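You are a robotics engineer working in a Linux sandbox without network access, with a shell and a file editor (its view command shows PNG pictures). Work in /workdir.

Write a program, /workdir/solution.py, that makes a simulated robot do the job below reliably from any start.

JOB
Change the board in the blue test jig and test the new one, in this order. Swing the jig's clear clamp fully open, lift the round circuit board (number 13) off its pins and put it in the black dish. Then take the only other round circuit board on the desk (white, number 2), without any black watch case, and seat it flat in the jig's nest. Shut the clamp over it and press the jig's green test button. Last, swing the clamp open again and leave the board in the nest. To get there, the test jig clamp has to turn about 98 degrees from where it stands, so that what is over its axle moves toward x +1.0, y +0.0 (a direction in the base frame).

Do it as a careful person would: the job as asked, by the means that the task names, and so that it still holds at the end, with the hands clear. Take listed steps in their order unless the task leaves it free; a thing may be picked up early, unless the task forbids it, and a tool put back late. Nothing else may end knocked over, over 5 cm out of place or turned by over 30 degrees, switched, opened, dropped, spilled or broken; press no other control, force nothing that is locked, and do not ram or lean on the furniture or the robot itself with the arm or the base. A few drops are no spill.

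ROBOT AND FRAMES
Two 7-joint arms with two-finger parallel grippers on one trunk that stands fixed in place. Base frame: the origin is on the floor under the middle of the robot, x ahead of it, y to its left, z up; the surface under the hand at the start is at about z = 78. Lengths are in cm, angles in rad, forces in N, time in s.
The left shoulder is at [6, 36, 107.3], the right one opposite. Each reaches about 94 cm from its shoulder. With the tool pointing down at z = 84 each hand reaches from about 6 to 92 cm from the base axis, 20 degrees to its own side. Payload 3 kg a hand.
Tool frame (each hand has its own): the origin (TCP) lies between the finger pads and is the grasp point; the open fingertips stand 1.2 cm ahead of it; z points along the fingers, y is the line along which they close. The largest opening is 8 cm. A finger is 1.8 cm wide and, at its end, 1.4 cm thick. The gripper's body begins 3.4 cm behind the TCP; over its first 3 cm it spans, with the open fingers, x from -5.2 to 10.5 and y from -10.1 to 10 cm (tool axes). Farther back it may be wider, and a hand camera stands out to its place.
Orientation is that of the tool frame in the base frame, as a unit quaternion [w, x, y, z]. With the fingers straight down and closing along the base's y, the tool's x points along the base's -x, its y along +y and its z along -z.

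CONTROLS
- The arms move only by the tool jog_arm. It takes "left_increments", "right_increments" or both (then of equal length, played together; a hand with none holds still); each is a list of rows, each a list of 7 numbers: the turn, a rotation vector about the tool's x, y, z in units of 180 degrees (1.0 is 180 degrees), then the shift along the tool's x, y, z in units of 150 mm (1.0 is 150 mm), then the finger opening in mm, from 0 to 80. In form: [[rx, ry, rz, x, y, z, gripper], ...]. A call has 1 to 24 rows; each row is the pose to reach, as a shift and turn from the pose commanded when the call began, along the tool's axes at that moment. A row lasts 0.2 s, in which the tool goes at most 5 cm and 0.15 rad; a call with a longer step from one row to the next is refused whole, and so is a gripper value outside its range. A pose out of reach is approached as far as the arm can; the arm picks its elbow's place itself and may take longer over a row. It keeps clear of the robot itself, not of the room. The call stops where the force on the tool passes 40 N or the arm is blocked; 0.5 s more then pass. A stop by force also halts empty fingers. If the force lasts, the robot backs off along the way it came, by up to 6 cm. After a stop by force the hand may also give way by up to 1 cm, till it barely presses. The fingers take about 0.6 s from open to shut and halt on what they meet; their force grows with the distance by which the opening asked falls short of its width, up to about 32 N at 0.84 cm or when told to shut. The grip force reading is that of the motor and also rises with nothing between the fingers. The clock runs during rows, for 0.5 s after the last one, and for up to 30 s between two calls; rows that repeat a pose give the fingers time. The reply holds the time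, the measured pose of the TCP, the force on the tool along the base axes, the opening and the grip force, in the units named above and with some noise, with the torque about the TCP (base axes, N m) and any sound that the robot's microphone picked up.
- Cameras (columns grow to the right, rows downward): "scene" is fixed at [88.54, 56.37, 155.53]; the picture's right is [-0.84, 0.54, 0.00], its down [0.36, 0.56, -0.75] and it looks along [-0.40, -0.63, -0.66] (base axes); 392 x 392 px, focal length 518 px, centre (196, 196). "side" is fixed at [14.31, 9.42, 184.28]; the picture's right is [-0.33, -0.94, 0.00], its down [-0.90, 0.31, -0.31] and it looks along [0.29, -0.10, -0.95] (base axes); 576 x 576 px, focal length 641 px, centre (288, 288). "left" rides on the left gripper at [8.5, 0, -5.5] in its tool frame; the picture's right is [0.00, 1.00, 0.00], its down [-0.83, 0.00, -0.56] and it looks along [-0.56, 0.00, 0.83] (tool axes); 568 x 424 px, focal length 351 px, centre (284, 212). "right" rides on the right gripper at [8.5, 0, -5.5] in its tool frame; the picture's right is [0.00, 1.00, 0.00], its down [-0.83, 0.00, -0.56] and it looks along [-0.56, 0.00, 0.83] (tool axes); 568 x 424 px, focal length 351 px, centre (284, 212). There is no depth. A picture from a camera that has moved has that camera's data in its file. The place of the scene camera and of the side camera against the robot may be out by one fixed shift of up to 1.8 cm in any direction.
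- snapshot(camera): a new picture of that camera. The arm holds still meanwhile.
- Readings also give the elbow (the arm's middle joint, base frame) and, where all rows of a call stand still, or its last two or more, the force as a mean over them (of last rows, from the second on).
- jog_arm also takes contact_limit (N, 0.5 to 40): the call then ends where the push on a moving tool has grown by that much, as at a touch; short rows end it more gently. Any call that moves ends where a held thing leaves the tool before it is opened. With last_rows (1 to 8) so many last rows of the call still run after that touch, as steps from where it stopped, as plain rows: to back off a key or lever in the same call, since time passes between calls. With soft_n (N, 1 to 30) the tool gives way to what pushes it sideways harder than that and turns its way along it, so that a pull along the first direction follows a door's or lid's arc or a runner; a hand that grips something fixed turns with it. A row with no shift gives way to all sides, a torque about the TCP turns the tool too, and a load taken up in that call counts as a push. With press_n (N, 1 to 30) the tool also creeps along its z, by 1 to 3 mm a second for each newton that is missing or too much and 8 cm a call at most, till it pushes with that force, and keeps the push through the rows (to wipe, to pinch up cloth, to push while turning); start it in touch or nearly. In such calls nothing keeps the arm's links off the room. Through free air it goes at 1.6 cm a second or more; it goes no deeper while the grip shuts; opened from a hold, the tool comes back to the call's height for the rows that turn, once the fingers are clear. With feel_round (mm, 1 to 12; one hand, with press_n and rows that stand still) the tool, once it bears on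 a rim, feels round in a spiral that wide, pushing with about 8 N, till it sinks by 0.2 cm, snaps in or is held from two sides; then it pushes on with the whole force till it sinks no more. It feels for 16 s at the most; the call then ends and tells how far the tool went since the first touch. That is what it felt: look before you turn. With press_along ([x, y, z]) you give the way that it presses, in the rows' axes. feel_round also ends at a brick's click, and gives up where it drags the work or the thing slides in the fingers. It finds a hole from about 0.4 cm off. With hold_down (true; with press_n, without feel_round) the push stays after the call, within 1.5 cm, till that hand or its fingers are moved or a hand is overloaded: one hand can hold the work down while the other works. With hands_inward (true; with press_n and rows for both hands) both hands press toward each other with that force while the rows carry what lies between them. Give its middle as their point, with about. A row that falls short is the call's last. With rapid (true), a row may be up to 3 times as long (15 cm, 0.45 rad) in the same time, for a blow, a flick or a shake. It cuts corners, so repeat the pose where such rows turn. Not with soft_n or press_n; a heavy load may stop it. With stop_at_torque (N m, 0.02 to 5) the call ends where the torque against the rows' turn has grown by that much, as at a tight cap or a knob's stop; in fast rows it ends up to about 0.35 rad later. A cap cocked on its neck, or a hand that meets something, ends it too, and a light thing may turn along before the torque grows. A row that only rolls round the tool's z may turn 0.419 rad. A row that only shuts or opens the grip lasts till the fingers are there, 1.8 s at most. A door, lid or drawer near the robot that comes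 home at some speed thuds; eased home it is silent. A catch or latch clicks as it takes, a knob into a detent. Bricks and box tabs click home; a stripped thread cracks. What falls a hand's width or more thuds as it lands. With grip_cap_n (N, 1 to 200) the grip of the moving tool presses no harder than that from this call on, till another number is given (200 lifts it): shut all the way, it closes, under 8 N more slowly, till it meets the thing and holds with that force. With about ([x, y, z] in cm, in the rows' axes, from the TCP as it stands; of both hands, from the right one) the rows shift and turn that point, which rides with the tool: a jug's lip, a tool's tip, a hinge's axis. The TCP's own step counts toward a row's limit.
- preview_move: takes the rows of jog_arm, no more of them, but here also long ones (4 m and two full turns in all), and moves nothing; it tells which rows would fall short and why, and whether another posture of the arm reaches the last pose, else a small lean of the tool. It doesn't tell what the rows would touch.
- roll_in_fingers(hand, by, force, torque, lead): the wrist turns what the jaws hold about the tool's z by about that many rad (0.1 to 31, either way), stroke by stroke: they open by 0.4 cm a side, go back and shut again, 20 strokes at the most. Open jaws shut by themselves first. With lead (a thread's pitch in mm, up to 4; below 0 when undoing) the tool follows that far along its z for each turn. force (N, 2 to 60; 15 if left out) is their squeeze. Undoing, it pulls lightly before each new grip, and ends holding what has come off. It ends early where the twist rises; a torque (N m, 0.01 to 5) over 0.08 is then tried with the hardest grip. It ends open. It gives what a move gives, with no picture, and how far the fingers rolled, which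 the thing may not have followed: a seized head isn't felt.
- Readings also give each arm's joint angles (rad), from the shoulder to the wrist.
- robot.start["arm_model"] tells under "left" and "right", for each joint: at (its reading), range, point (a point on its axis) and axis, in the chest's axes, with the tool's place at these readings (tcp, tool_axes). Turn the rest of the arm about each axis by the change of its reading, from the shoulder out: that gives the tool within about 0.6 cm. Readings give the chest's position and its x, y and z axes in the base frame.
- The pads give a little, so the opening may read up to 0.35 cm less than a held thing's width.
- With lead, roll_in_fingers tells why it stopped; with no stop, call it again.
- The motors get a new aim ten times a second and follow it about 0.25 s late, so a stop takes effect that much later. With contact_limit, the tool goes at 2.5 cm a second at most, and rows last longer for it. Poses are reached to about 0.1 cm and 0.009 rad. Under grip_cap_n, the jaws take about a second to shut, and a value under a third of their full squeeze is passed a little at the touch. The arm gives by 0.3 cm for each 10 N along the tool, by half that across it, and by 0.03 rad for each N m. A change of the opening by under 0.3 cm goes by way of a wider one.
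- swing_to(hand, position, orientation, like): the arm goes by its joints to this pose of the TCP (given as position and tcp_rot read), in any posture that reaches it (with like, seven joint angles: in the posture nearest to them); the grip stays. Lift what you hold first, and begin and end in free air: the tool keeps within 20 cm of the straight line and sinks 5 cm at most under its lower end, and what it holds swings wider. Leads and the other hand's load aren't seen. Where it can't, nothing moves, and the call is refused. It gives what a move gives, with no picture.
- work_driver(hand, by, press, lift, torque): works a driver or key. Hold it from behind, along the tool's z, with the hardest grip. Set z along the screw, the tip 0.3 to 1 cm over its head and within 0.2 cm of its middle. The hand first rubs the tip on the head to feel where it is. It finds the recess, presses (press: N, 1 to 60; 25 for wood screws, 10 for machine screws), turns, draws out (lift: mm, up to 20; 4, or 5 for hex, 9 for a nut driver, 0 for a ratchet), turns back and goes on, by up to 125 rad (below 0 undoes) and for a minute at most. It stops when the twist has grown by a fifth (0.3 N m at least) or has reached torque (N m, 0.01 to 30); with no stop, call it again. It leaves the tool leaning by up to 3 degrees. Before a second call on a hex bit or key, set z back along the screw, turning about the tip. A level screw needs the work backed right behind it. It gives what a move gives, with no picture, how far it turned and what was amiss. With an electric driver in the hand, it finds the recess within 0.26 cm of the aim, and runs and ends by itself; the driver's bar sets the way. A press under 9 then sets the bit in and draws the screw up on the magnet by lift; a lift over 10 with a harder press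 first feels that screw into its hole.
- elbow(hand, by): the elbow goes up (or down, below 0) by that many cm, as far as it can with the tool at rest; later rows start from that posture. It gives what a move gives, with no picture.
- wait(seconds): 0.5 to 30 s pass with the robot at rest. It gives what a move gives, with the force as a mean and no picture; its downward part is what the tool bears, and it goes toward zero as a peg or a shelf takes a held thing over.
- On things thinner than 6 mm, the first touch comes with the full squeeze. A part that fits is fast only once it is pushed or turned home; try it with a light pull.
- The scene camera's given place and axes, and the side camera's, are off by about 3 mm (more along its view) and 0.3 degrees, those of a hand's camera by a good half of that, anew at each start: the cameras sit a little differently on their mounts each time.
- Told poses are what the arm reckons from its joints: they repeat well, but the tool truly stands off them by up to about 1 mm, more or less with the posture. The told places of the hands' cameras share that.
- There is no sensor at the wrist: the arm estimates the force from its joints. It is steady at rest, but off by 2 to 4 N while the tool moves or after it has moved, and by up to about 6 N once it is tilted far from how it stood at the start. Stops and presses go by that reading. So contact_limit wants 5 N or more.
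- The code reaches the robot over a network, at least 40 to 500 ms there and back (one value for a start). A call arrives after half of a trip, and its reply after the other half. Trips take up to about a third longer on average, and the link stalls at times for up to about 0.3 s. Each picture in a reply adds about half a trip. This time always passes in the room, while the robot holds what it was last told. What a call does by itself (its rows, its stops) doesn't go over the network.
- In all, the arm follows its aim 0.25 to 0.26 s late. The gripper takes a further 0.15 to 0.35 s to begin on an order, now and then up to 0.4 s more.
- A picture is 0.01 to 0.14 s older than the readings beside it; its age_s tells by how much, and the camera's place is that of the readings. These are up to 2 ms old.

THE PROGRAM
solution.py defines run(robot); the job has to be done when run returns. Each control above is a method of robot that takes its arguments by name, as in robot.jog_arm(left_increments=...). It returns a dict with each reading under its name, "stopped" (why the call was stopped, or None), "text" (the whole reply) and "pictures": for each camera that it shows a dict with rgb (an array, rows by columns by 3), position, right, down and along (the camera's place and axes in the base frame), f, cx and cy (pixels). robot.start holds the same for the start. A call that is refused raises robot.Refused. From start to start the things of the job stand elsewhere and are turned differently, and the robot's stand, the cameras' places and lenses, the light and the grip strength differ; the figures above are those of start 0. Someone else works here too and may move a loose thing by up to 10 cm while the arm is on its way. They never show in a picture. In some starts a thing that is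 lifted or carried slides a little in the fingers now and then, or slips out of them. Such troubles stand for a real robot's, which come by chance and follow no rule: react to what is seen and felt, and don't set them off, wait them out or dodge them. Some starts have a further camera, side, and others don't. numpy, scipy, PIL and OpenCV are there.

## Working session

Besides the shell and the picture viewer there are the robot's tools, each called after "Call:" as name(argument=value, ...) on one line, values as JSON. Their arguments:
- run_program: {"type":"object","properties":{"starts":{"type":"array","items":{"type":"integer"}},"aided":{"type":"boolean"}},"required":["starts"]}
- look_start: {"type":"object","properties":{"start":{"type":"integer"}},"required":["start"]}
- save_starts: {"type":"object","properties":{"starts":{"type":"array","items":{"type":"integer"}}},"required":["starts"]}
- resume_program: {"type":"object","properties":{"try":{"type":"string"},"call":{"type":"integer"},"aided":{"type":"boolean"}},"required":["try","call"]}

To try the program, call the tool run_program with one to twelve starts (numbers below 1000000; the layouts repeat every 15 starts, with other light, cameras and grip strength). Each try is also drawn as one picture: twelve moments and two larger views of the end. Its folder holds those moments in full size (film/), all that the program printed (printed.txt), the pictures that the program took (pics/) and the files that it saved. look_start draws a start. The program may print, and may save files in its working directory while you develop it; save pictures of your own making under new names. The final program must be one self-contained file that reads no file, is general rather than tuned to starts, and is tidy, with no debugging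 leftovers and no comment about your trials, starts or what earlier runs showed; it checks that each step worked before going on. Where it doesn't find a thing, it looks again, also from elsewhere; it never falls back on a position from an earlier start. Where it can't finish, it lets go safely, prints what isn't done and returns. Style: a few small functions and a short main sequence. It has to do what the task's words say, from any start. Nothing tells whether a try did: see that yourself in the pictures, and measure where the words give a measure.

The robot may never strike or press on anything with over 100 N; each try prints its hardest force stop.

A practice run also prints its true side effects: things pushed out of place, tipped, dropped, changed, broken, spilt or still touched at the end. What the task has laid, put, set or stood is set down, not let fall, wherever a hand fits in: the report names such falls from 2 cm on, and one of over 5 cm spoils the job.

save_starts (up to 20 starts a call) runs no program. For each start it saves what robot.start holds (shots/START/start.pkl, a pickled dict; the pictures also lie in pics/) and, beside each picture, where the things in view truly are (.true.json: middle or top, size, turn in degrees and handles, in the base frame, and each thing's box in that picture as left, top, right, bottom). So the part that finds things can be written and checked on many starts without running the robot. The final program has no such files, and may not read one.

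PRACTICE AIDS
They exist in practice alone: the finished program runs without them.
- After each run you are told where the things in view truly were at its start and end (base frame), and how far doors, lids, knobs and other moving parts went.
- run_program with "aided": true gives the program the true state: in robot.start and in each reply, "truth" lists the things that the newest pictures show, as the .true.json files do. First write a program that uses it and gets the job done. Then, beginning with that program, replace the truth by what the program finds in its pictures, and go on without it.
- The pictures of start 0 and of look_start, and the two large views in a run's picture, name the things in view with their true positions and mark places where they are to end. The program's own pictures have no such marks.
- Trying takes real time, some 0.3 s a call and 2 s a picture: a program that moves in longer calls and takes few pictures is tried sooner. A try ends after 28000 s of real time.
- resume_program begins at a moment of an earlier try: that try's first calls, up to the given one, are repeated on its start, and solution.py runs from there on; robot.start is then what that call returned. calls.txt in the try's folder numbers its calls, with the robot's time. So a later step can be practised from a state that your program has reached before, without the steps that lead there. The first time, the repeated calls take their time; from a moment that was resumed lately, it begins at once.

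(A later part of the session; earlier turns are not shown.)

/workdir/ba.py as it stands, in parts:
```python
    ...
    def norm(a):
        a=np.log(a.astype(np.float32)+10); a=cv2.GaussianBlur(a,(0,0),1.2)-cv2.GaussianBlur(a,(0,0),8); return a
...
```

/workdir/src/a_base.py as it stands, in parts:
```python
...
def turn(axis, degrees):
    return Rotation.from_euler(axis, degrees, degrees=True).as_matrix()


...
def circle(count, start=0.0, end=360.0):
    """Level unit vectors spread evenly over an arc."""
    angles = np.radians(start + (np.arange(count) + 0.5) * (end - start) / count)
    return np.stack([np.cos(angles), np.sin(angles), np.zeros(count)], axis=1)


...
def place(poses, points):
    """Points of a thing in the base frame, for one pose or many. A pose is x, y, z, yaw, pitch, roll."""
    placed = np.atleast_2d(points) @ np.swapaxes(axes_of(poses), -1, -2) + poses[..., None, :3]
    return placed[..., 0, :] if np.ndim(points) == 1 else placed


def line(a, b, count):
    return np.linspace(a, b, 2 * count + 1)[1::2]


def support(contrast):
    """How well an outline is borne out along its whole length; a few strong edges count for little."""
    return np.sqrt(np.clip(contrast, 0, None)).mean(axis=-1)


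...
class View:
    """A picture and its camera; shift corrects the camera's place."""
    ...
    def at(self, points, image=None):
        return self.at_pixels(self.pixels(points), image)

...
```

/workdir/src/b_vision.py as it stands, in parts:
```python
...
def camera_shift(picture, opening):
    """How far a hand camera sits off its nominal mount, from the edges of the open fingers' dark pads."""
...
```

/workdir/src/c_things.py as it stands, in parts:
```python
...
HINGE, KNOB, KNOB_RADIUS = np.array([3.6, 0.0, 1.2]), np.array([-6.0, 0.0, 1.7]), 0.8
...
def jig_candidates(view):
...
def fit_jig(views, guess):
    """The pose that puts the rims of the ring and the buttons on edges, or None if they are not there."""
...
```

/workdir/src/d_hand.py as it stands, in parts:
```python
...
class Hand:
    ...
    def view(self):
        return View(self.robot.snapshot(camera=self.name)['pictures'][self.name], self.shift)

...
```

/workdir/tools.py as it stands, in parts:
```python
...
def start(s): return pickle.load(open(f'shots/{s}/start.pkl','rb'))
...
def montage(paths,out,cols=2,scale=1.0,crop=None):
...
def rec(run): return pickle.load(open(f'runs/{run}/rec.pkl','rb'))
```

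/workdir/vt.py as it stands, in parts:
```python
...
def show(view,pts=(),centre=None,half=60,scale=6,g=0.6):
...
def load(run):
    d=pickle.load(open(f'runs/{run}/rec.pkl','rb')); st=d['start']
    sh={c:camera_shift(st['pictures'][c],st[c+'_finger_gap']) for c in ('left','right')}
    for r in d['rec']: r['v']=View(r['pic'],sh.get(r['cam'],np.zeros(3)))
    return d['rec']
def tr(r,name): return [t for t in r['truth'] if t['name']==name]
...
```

View /workdir/pics/m.png

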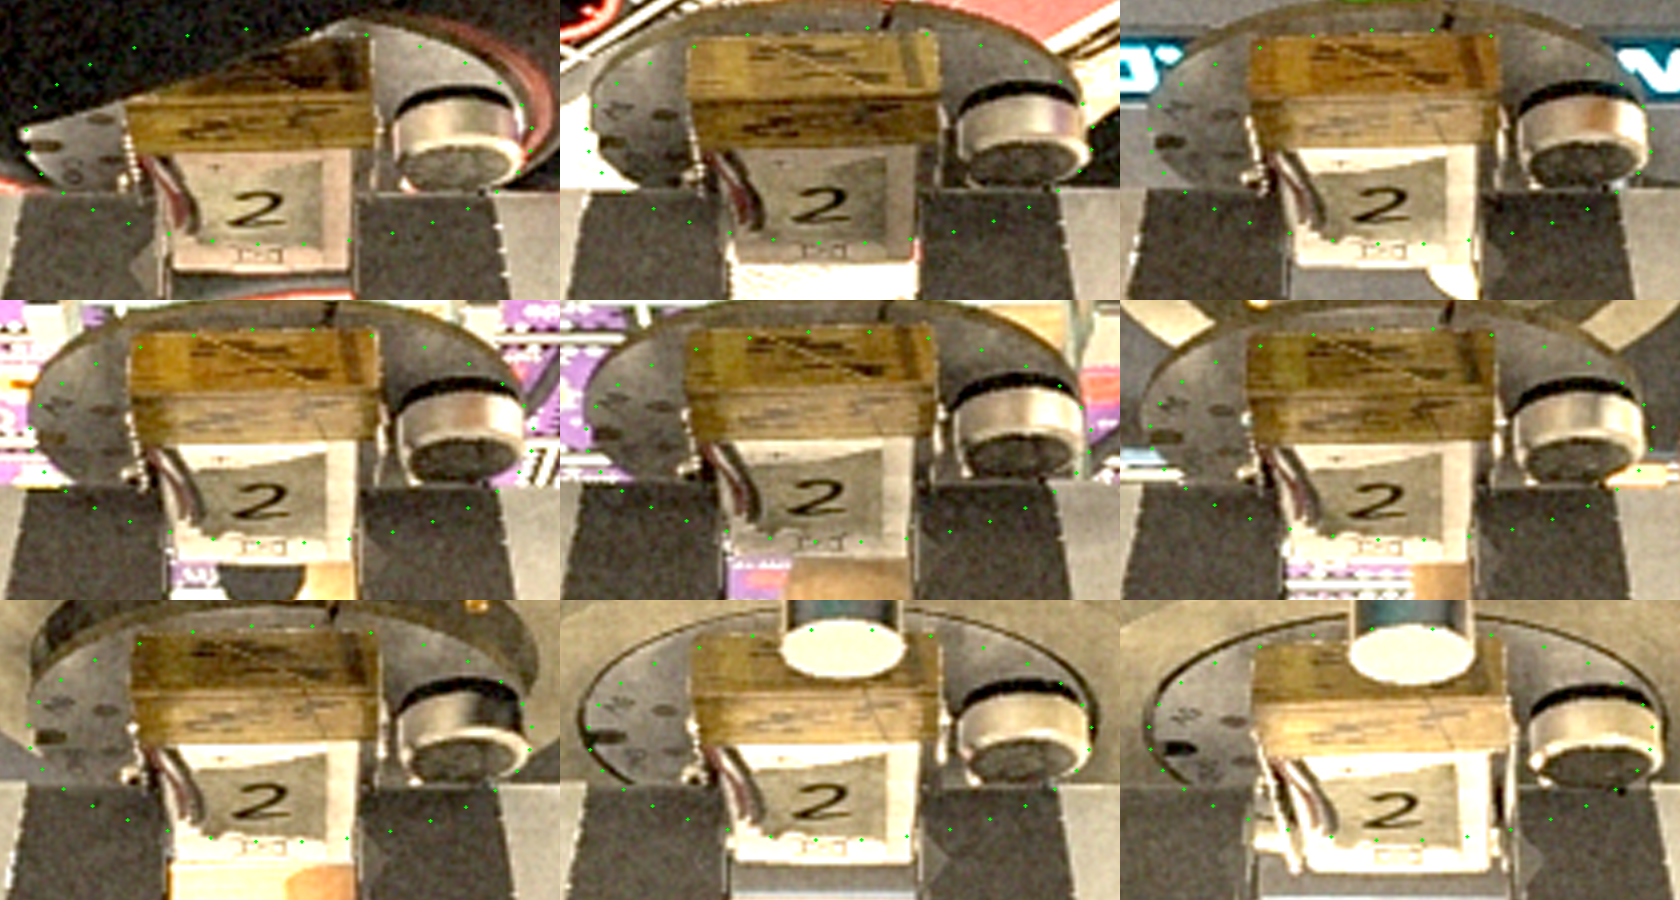

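```bash
cd /workdir; cat > t9.py <<'EOF'
from vt import *
def parts(view,jig,angle):
    on=lambda P: place(jig,HINGE+P@turn('y',angle).T)
    E=[(line([-6.9,-2.6,0],[-6.9,2.6,0],20),[0,1,0])]+[(line([-2.5,s,0],[-6.7,s,0],10),[1,0,0]) for s in(-2.8,2.8)]
    out=[]
    for P,d in E:
        X=on(P); n=np.cross(X-view.origin,X[-1]-X[0]); n*=0.33/np.linalg.norm(n,axis=1,keepdims=True)
        out.append(view.at(X,view.light)-np.maximum(view.at(X+n,view.light),view.at(X-n,view.light)))
    knob=on(KNOB); across=np.linalg.svd([knob-view.origin])[2][1:]; o=circle(24)[:,:2]@across
    i,u=(view.at(knob+KNOB_RADIUS*s*o,view.light) for s in(0.8,1.2))
    return support(out[0]),support(np.r_[out[1],out[2]]),support(u-i)
A=np.arange(-4,108,.5); ims=[]
data=[(r['v'],r) for r in load('013_start0') if r['cam']!='scene']
for run,s in [('010_start0',0),('009_start1',1),('009_start3',3),('009_start9',9)]:
    sh={c:camera_shift(start(s)['pictures'][c],8.0) for c in ('left','right')}
    data+=[(View(r['pic'],sh[r['cam']]),r) for i,r in enumerate(rec(run)) if i in(0,5,8,24)]
for v,r in data:
    c=jig_candidates(v)
    if not c or not tr(r,'test jig clamp'): continue
    j=fit_jig([v],c[0][0])
    if j is None: continue
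    S=np.array([parts(v,j,a) for a in A]); t=tr(r,'test jig clamp')[0]['now']; tot=S.sum(1); b=A[tot.argmax()]
    print(r['cam'],t,A[S.argmax(0)],S.max(0),'sum',b,'%.2f second %.2f'%(tot.max(),tot[abs(A-b)>8].max()))
    on=lambda P: place(j,HINGE+np.array(P)@turn('y',t).T)
    ims.append(show(v,[on([[x,y,z] for x in(-6.9,-3) for y in(-2.8,2.8) for z in(-.2,.2)]),on([KNOB])],on([-5,0,0]),half=80,scale=2.4))
montage(ims[:12],'pics/m.png',4)
# camera vs tool consistency
R=load('013_start0')
for cam in('left','right'):
    o=[]
    for r in R:
        if r['cam']==cam:
            l=r['last']; w,x,y,z=l[cam+'_tcp_rot']; Aa=Rotation.from_quat([x,y,z,w]).as_matrix(); o.append((r['pic']['position']-np.array(l[cam+'_position']))@Aa)
    print(cam,np.mean(o,0),np.std(o,0)*100)
EOF
python3 t9.py
```

```text
left 0.0 [ 1.5 -2.5 -1. ] [0.91 0.86 0.87] sum -1.0 2.44 second 0.83Traceback (most recent call last):
  File "/workdir/t9.py", line 25, in <module>
    ims.append(show(v,[on([[x,y,z] for x in(-6.9,-3) for y in(-2.8,2.8) for z in(-.2,.2)]),on([KNOB])],on([-5,0,0]),half=80,scale=2.4))
               ~~~~^^^^^^^^^^^^^^^^^^^^^^^^^^^^^^^^^^^^^^^^^^^^^^^^^^^^^^^^^^^^^^^^^^^^^^^^^^^^^^^^^^^^^^^^^^^^^^^^^^^^^^^^^^^^^^^^^^^
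  File "/workdir/vt.py", line 8, in show
    im=cv2.warpAffine(im,M,(2*half*scale,)*2,flags=cv2.INTER_CUBIC)
cv2.error: OpenCV(4.12.0) :-1: error: (-5:Bad argument) in function 'warpAffine'
> Overload resolution failed:
>  - Can't parse 'dsize'. Sequence item with index 0 has a wrong type
>  - Can't parse 'dsize'. Sequence item with index 0 has a wrong type
```

View /workdir/pics/m.png

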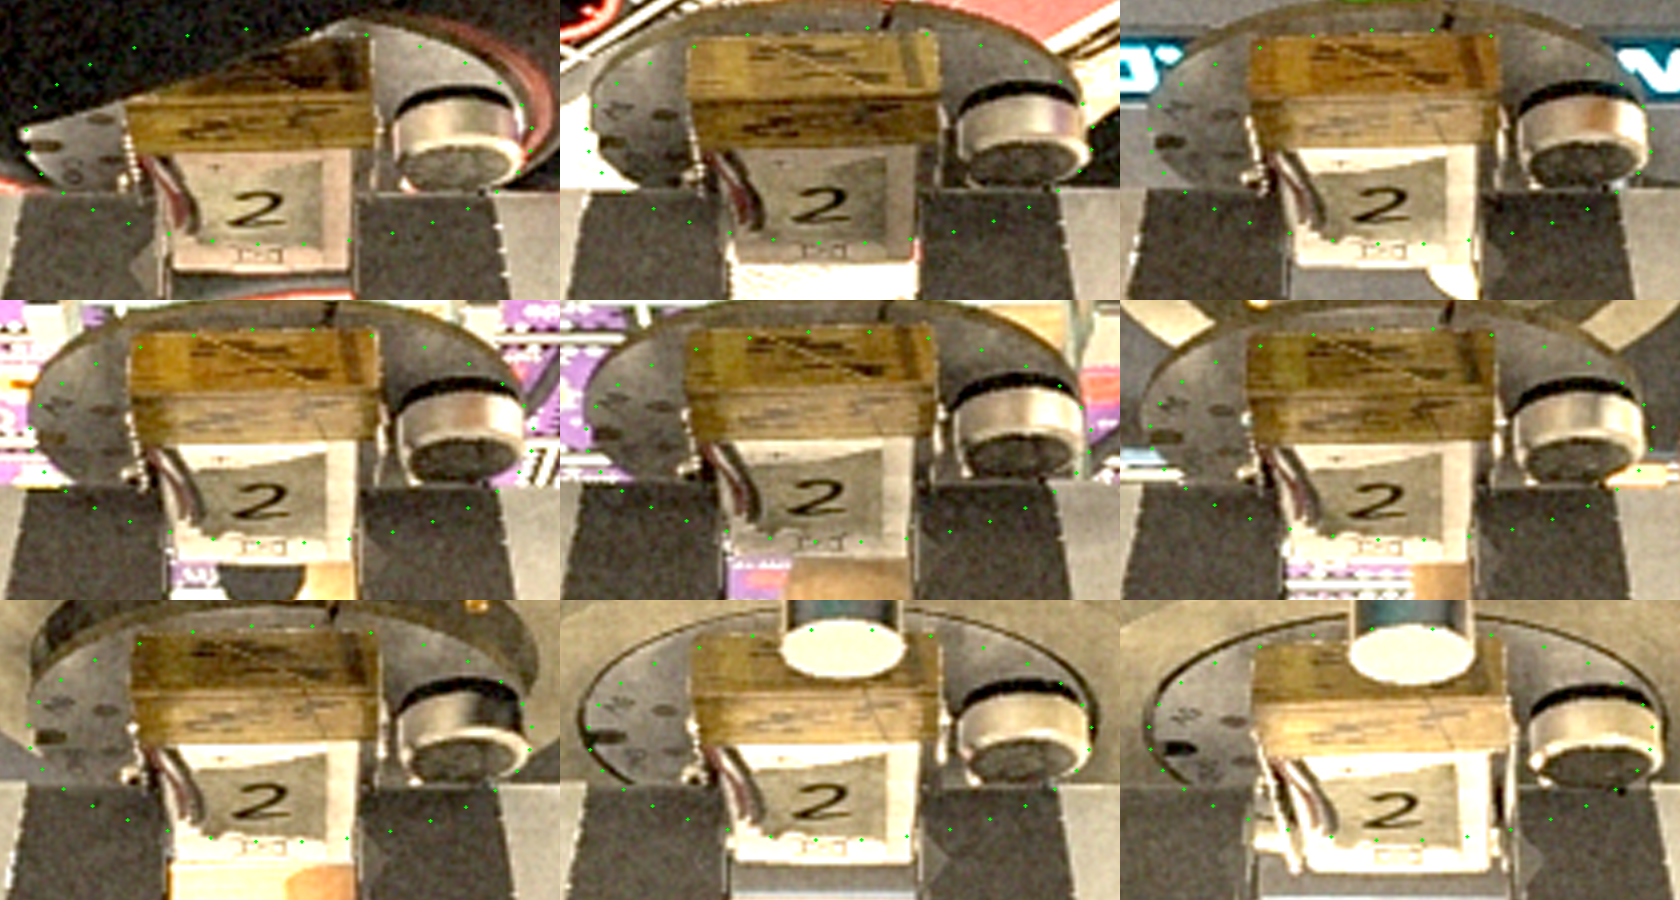

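```bash
cd /workdir && cat b.sh && wc -l src/* && cat src/a_base.py src/b_vision.py
```

```text
#!/bin/bash
cd /workdir; if [ "$1" = final ]; then cat src/[a-y]_*.py > solution.py; else cat src/[a-z]_*.py > solution.py; fi; python3 -m py_compile solution.py && wc -l solution.py
  114 src/a_base.py
   32 src/b_vision.py
  197 src/c_things.py
   90 src/d_hand.py
   59 src/e_job.py
   28 src/z_dev.py
  520 total
"""Changes the circuit board in the test jig and tests the new one.

Lengths are in cm and angles in degrees, in the robot's base frame unless a comment names another.
"""
import cv2
import numpy as np
from scipy.spatial.transform import Rotation

UP = np.array([0.0, 0.0, 1.0])
DOWN = np.diag([-1.0, 1.0, -1.0])
DESK_Z = 78.0
DESK_X, DESK_Y = (15.0, 100.0), (-65.0, 65.0)


def turn(axis, degrees):
    return Rotation.from_euler(axis, degrees, degrees=True).as_matrix()


def heading(degrees):
    return turn('z', degrees)[:, 0]


def wrap(degrees, period=360.0):
    return (degrees + period / 2) % period - period / 2


def circle(count, start=0.0, end=360.0):
    """Level unit vectors spread evenly over an arc."""
    angles = np.radians(start + (np.arange(count) + 0.5) * (end - start) / count)
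    return np.stack([np.cos(angles), np.sin(angles), np.zeros(count)], axis=1)


def axes_of(poses):
    return Rotation.from_euler('ZYX', poses[..., 3:], degrees=True).as_matrix()


def place(poses, points):
    """Points of a thing in the base frame, for one pose or many. A pose is x, y, z, yaw, pitch, roll."""
    placed = np.atleast_2d(points) @ np.swapaxes(axes_of(poses), -1, -2) + poses[..., None, :3]
    return placed[..., 0, :] if np.ndim(points) == 1 else placed


def line(a, b, count):
    return np.linspace(a, b, 2 * count + 1)[1::2]


def support(contrast):
    """How well an outline is borne out along its whole length; a few strong edges count for little."""
    return np.sqrt(np.clip(contrast, 0, None)).mean(axis=-1)


def maximise(score, guess, spread, rounds=14, trials=160):
    """Cross-entropy search; score takes an array of parameter rows and gives one number for each."""
    rng = np.random.default_rng(0)
    best, spread = np.array(guess, float), np.pad(np.array(spread, float), (0, len(guess) - len(spread)))
    for _ in range(rounds):
        rows = best + spread * rng.uniform(-1, 1, (trials, len(best)))
        rows[0] = best
        scores = score(rows)
        order = np.argsort(-scores)
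        best = rows[order[0]]
        spread = np.maximum(0.45 * spread, np.minimum(0.9 * spread, 2 * rows[order[:8]].std(axis=0)))
    return best, scores[order[0]]


class View:
    """A picture and its camera; shift corrects the camera's place."""

    def __init__(self, picture, shift=np.zeros(3)):
        self.rgb = cv2.GaussianBlur(np.asarray(picture['rgb'], np.float32), (0, 0), 0.6)
        self.grey = self.rgb.mean(axis=2)
        self.value = self.rgb.max(axis=2)
        red, green, blue = np.moveaxis(np.log(self.rgb + 15), 2, 0)
        white = blue >= np.quantile(blue, 0.93)
        self.light, self.yellow, self.green = (channel - np.median(channel[white]) for channel in (
            (red + green + blue) / 3, (red + green) / 2 - blue, green - red))
        self.axes = np.array([picture[name] for name in ('right', 'down', 'along')], float)
        self.axes /= np.linalg.norm(self.axes, axis=1, keepdims=True)
        self.origin = np.array(picture['position'], float) + shift @ self.axes
        self.focal = picture['f']
        self.middle = np.array([picture['cx'], picture['cy']]) - 0.5

    def pixels(self, points):
        local = (points - self.origin) @ self.axes.T
        return self.focal * local[..., :2] / np.maximum(local[..., 2:], 1e-3) + self.middle

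    def sees(self, points, margin=0):
        uv = self.pixels(points)
        return np.all((uv >= margin) & (uv <= np.array(self.grey.shape[::-1]) - 1 - margin), axis=-1)

    def at_pixels(self, uv, image=None):
        image = self.grey if image is None else image
        flat = uv.reshape(-1, uv.shape[-2], 2).astype(np.float32)
        values = cv2.remap(image, flat, None, cv2.INTER_LINEAR, borderMode=cv2.BORDER_REPLICATE)
        return values.reshape(uv.shape[:-1] + image.shape[2:])

    def at(self, points, image=None):
        return self.at_pixels(self.pixels(points), image)

    def edge(self, inner, outer, image=None, reach=1.0):
        """Contrast across edges: how much brighter it is a pixel toward inner than a pixel toward outer."""
        a, b = self.pixels(inner), self.pixels(outer)
        step = reach * (a - b) / (np.linalg.norm(a - b, axis=-1, keepdims=True) + 1e-9)
        return self.at_pixels((a + b) / 2 + step, image) - self.at_pixels((a + b) / 2 - step, image)

    def blobs(self, image, z, radius, count):
        """The places on level z where a spot of about this radius stands out most in the image."""
        step = radius / 2.5
        x, y = np.meshgrid(np.arange(*DESK_X, step), np.arange(*DESK_Y, step))
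        points = np.stack([x, y, np.full_like(x, z)], axis=-1)
        level = self.at(points, image)
        spots = cv2.GaussianBlur(level, (0, 0), 1.3) - cv2.GaussianBlur(level, (0, 0), 3.2)
        peaks = (spots >= cv2.dilate(spots, np.ones((5, 5)))) & self.sees(points, 3)
        return points[peaks][np.argsort(-spots[peaks])[:count]]


# ---------------------------------------------------------------- hand cameras

CAMERA_PLACE = np.array([8.5, 0.0, -5.5])
CAMERA_AXES = np.array([[0.0, 1.0, 0.0], [-0.8269, 0.0, -0.5623], [-0.5623, 0.0, 0.8269]])


def camera_shift(picture, opening):
    """How far a hand camera sits off its nominal mount, from the edges of the open fingers' dark pads."""
    view = View(picture)
    share = np.linspace(0, 1, 16)[:, None]
    points, normals = [], []
    for side in (-1, 1):
        y = opening / 2
        for a, b, outward in (((0.88, y + 0.92, 0.9), (0.88, y + 0.932, -0.4), (0, 0.01, 0)),
                              ((0.65, y + 0.73, -0.639), (-0.65, y + 0.73, -0.639), (0, 0, -0.01))):
            points.append((np.array(a) * (1 - share) + np.array(b) * share) * [1, side, 1])
            normals.append(np.tile(np.array(outward) * [1, side, 1], (len(share), 1)))
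    points = (np.vstack(points) - CAMERA_PLACE) @ CAMERA_AXES.T
    normals = np.vstack(normals) @ CAMERA_AXES.T

    def score(shifts):
        local = points - shifts[:, None]
        contrast = view.edge(view.origin + (local + normals) @ view.axes, view.origin + (local - normals) @ view.axes,
                             reach=reach)
        return np.sqrt(np.clip(contrast, 0, None)).mean(axis=1)

    reach = 2.5
    shift, _ = maximise(score, np.zeros(3), [0.4, 0.4, 0.6], rounds=5, trials=3000)
    reach = 1.0
    return maximise(score, shift, [0.08, 0.08, 0.2])[0]
```

```bash
cd /workdir && cat src/c_things.py
```

```text
# ---------------------------------------------------------------- the jig
# Its pose is the middle of the top of the nest's ring, with x toward the clamp's hinge.

JIG_HEIGHT = 4.4
RING_RADIUS, BUTTON_RADIUS = 2.38, 0.78
FLASH, TEST, ERASE = np.array([[-8.3, 1.4, -0.03], [-8.3, -3.0, -0.03], [-8.3, -7.4, -0.03]])
DISPLAY = np.array([-5.4, -3.0, -0.5])
PANEL = np.array([[x, y, -0.5] for x, y in [(-8.3, -0.8), (-8.3, -5.2), (-11.5, 1.5), (-11.5, -7.5), (-5.4, -8.6),
                                            (-5.4, 2.6), (-2.5, -5), (-2.5, -8), (2.5, -6)]])
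HINGE, KNOB, KNOB_RADIUS = np.array([3.6, 0.0, 1.2]), np.array([-6.0, 0.0, 1.7]), 0.8
SHUT, OPEN = 0.0, 100.0


def spin(points, step):
    """Poses at each of the points, in every yaw."""
    return np.array([[*point, yaw, 0, 0] for point in points for yaw in np.arange(-180, 180, step)]).reshape(-1, 6)


def jig_likeness(view, poses):
    """How clearly the three coloured buttons and the lit display stand out from an evenly dark panel."""
    def stands_out(image, points, usual):
        panel = np.quantile(view.at(place(poses, PANEL), image), 0.85, axis=-1)
        return np.clip(view.at(place(poses, points), image).mean(axis=-1) - panel, 0, None) / usual

    spot = 0.5 * circle(6)
    parts = [stands_out(view.green, TEST + spot, 0.5), stands_out(view.yellow, FLASH + spot, 0.8),
             stands_out(view.light, ERASE + spot, 1.0),
             stands_out(view.green, DISPLAY + line([0, -3.5, 0], [0, 3.5, 0], 14), 0.3)]
    return np.min(parts, axis=0) + 0.2 * np.mean(parts, axis=0)


def jig_candidates(view):
    poses = spin(view.blobs(view.green, DESK_Z + JIG_HEIGHT, 0.8, 25), 3)
    if not len(poses):
        return []
    poses[:, :3] = place(poses, -TEST)
    pose, score = maximise(lambda rows: jig_likeness(view, rows), poses[np.argmax(jig_likeness(view, poses))],
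                           [0.5, 0.5, 0, 4], 6)
    return [(pose, score)] if score > 0.6 else []


def fit_jig(views, guess):
    """The pose that puts the rims of the ring and the buttons on edges, or None if they are not there."""
    normals = np.vstack([circle(60)] + [circle(20)] * 3)
    rims = np.vstack([RING_RADIUS * circle(60)] + [button + BUTTON_RADIUS * circle(20) for button in (FLASH, TEST, ERASE)])

    def contrast(view, poses, reach):
        edges = view.edge(place(poses, rims - normals / 100), place(poses, rims + normals / 100), view.value, reach)
        return edges * view.sees(place(poses, rims), 2)

    pose = guess
    for reach, spread, rounds, trials in ((3, [0.6, 0.6, 0.5, 4], 6, 600), (1, [0.15, 0.15, 0.3, 1], 14, 160)):
        pose, _ = maximise(lambda rows: sum(support(contrast(view, rows, reach)) for view in views),
                           pose, spread, rounds, trials)
    found = np.mean(contrast(views[0], pose, 1.5) > 8) > 0.65 and jig_likeness(views[0], pose) > 0.55
    return pose if found else None


def clamp_angle(view, jig):
    """The clamp's angle, from the bright edges of its plate and its dark knob."""
    def likeness(angle):
        def on_clamp(points):
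            return place(jig, HINGE + points @ turn('y', angle).T)

        rim = np.vstack([line([-6.9, -2.6, 0.1], [-6.9, 2.6, 0.1], 20)] +
                        [line([-3, side, 0.1], [-6.8, side, 0.1], 10) for side in (-2.8, 2.8)])
        outward = np.repeat([[-0.3, 0, 0], [0, -0.3, 0], [0, 0.3, 0]], [20, 10, 10], axis=0)
        knob = on_clamp(KNOB)
        across = np.linalg.svd([knob - view.origin])[2][1:]
        outline = circle(24)[:, :2] @ across
        inside, outside = (view.at(knob + KNOB_RADIUS * size * outline, view.light) for size in (0.8, 1.2))
        return support(outside - inside) * view.sees(knob)

    angles = np.arange(-4, 108.0)
    return max(angles, key=likeness)


def read_display(view, jig):
    """What the display says, or None."""
    down, across = np.meshgrid(np.linspace(0.85, -0.85, 32), np.linspace(4.0, -4.0, 160), indexing='ij')
    text = view.at(place(jig, DISPLAY + np.stack([down, across, 0 * down], axis=-1).reshape(-1, 3))).reshape(down.shape)

    def cropped(image):
        x, y, width, height = cv2.boundingRect(np.uint8(image >= image.min() / 2 + image.max() / 2))
        return cv2.GaussianBlur(cv2.resize(np.float32(image[y:y + height, x:x + width]), (96, 16)), (0, 0), 1.2).ravel()

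    def likeness(words):
        drawn = cv2.putText(np.zeros((90, 700), np.uint8), words, (10, 70), cv2.FONT_HERSHEY_SIMPLEX, 2, 255, 9)
        return np.corrcoef(cropped(text), cropped(drawn))[0, 1]

    words = max(('READY', 'LID OPEN', 'NO BOARD'), key=likeness)
    return words if likeness(words) > 0.35 else None


# ---------------------------------------------------------------- the boards
# A board's pose is the middle of the top of its disc, with x along the battery toward its taped end.

BOARD_RADIUS, BOARD_THICKNESS = 1.75, 0.3
BATTERY_LENGTH, BATTERY_WIDTH, BATTERY_HEIGHT, TAPE_LENGTH = 2.82, 1.44, 0.43, 0.6
OLD_BATTERY, NEW_BATTERY = np.array([0.01, -0.3, 0.0]), np.array([0.12, 0.06, 0.0])


def tape_outline(battery, eye):
    """Points and outward normals of the outline of the battery's yellow tape, seen from eye in the board's frame."""
    front, half = battery[0] + BATTERY_LENGTH / 2, BATTERY_WIDTH / 2
    corners = np.array([[front - TAPE_LENGTH, half], [front - TAPE_LENGTH, -half], [front, -half], [front, half]])
    corners = np.column_stack([corners + [0, battery[1]], np.full(4, BATTERY_HEIGHT)])
    normals = np.repeat([[-1.0, 0, 0], [0, -1, 0], [1, 0, 0], [0, 1, 0]], [10, 5, 10, 5], axis=0)
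    points = np.vstack([line(corners[i], corners[(i + 1) % 4], count) for i, count in enumerate([10, 5, 10, 5])])
    shows_wall = (np.sum((eye - points) * normals, axis=1) > 0) & (normals[:, 0] >= 0)
    points[shows_wall, 2] = 0.15
    return points, normals


def board_likeness(view, poses, battery, parts=False):
    """How much a place looks like a white disc with a strip of amber tape at one end of it; 1 or more is a match."""
    def sample(image, points):
        return view.at(place(poses, points), image)

    tape = battery + line([1.1, -0.6, BATTERY_HEIGHT], [1.1, 0.6, BATTERY_HEIGHT], 5)
    disc = np.vstack([1.4 * circle(12, 50, 310), 0.6 * circle(6, 70, 290)])
    yellow, tape_yellow = sample(view.yellow, disc), sample(view.yellow, tape)
    taped = np.quantile(tape_yellow, 0.3, axis=-1) - np.quantile(yellow, 0.85, axis=-1)
    hue = sample(view.green, tape).mean(axis=-1) / np.maximum(tape_yellow.mean(axis=-1), 0.1)
    tint = np.quantile(np.hypot(yellow, sample(view.green, disc)), 0.75, axis=-1)
    light = np.quantile(sample(view.light, disc), 0.2, axis=-1)
    rim, beyond = (np.log(sample(view.rgb, radius * circle(24)) + 15) for radius in (1.45, 2.15))
    outline = np.quantile(np.abs(rim - beyond).max(axis=-1), 0.25, axis=-1)
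    if parts: return np.array([taped,hue,tint,light,outline])
    parts = np.array([taped / 0.25, (0.35 - np.abs(hue + 0.32)) / 0.17, (0.35 - tint) / 0.17, (light + 1.5) / 0.6, outline / 0.12])
    return parts.min(axis=0).clip(None, 1) + 0.1 * (parts.clip(None, 3) - 1).sum(axis=0)


def board_contrast(view, poses, battery, reach):
    """Contrast along the disc's rim and along the tape's outline."""
    first = np.atleast_2d(poses)[0]
    points, normals = tape_outline(battery, (view.origin - first[:3]) @ axes_of(first))
    inner, outer = (place(poses, (BOARD_RADIUS + side) * circle(60)) for side in (-0.01, 0.01))
    rim = np.maximum(view.edge(inner, outer, view.light, reach), 0) - view.edge(inner, outer, view.yellow, reach)
    return rim, view.edge(place(poses, points - normals / 100), place(poses, points + normals / 100), view.yellow, reach)


def fit_board(views, guess, battery, depth=0.0):
    """The pose that best puts a board's outlines on edges, and how well they are borne out."""
    def score(poses, reach):
        return np.mean([support(part) for view in views for part in board_contrast(view, poses, battery, reach)], axis=0)

    pose, _ = maximise(lambda rows: score(rows, 2), guess, [0.4, 0.4, depth, 12], 5, 250)
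    pose, _ = maximise(lambda rows: score(rows, 1), pose, [0.1, 0.1, depth / 2, 4], 9, 100)
    return pose, np.min([np.quantile(part, 0.3) for part in board_contrast(views[0], pose, battery, 1.5)])


def board_candidates(view, battery, near, within=np.inf):
    """Boards that lie about level with the point near and within that distance of it."""
    tapes = view.blobs(view.yellow, near[2] + BATTERY_HEIGHT, 0.55, 2000)
    poses = spin(tapes[np.linalg.norm(tapes - near[:3], axis=1) < within + BOARD_RADIUS][:400], 15)
    if not len(poses):
        return []
    poses[:, :3] = place(poses, -battery - [1.1, 0, BATTERY_HEIGHT])
    scores = board_likeness(view, poses, battery).reshape(-1, 24)
    best = poses.reshape(-1, 24, 6)[np.arange(len(scores)), scores.argmax(axis=1)][np.argsort(-scores.max(axis=1))[:24]]
    rough = [maximise(lambda rows: board_likeness(view, rows, battery), pose, [0.3, 0.3, 0, 15], 4, 60) for pose in best]
    fits = [fit_board([view], pose, battery) for pose, score in sorted(rough, key=lambda fit: -fit[1])[:12] if score > 0.7]
    return [(pose, score) for pose, score in fits if score > 0.12]


# ---------------------------------------------------------------- the dish
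# Its pose is the middle of its rim.

DISH_RADIUS, DISH_HEIGHT, DISH_DEPTH = 4.4, 2.4, 2.0


def dish_likeness(view, poses):
    """How clearly a black disc of the dish's size stands out, all round, from what lies about it."""
    def sample(points):
        return np.log(view.at(place(poses, points), view.value) + 15)

    inside = np.quantile(sample(np.vstack([radius * circle(20) for radius in (2.9, 3.8)])), 0.7, axis=-1)
    contrast = sample(5.2 * circle(36)) - np.maximum(sample(3.8 * circle(36)), inside[..., None])
    return support(np.minimum(contrast, 0.5)) / 0.7


def dish_candidates(view):
    poses = spin(view.blobs(-np.log(view.value + 15), DESK_Z + DISH_HEIGHT, DISH_RADIUS, 15), 360)
    fits = [maximise(lambda rows: dish_likeness(view, rows), pose, [1.5, 1.5, 0, 0], 5, 60) for pose in poses]
    return [(pose, score) for pose, score in fits if score > 0.75]


def fit_dish(view, guess):
    def contrast(poses, reach):
        inner, outer = (place(poses, (DISH_RADIUS + side) * circle(72)) for side in (-0.01, 0.01))
        return view.edge(outer, inner, np.log(view.value + 15), reach)

    pose, _ = maximise(lambda rows: support(contrast(rows, 3)), guess, [0.7, 0.7, 0, 0], 8)
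    return pose, np.quantile(contrast(pose,4),0.25)
```

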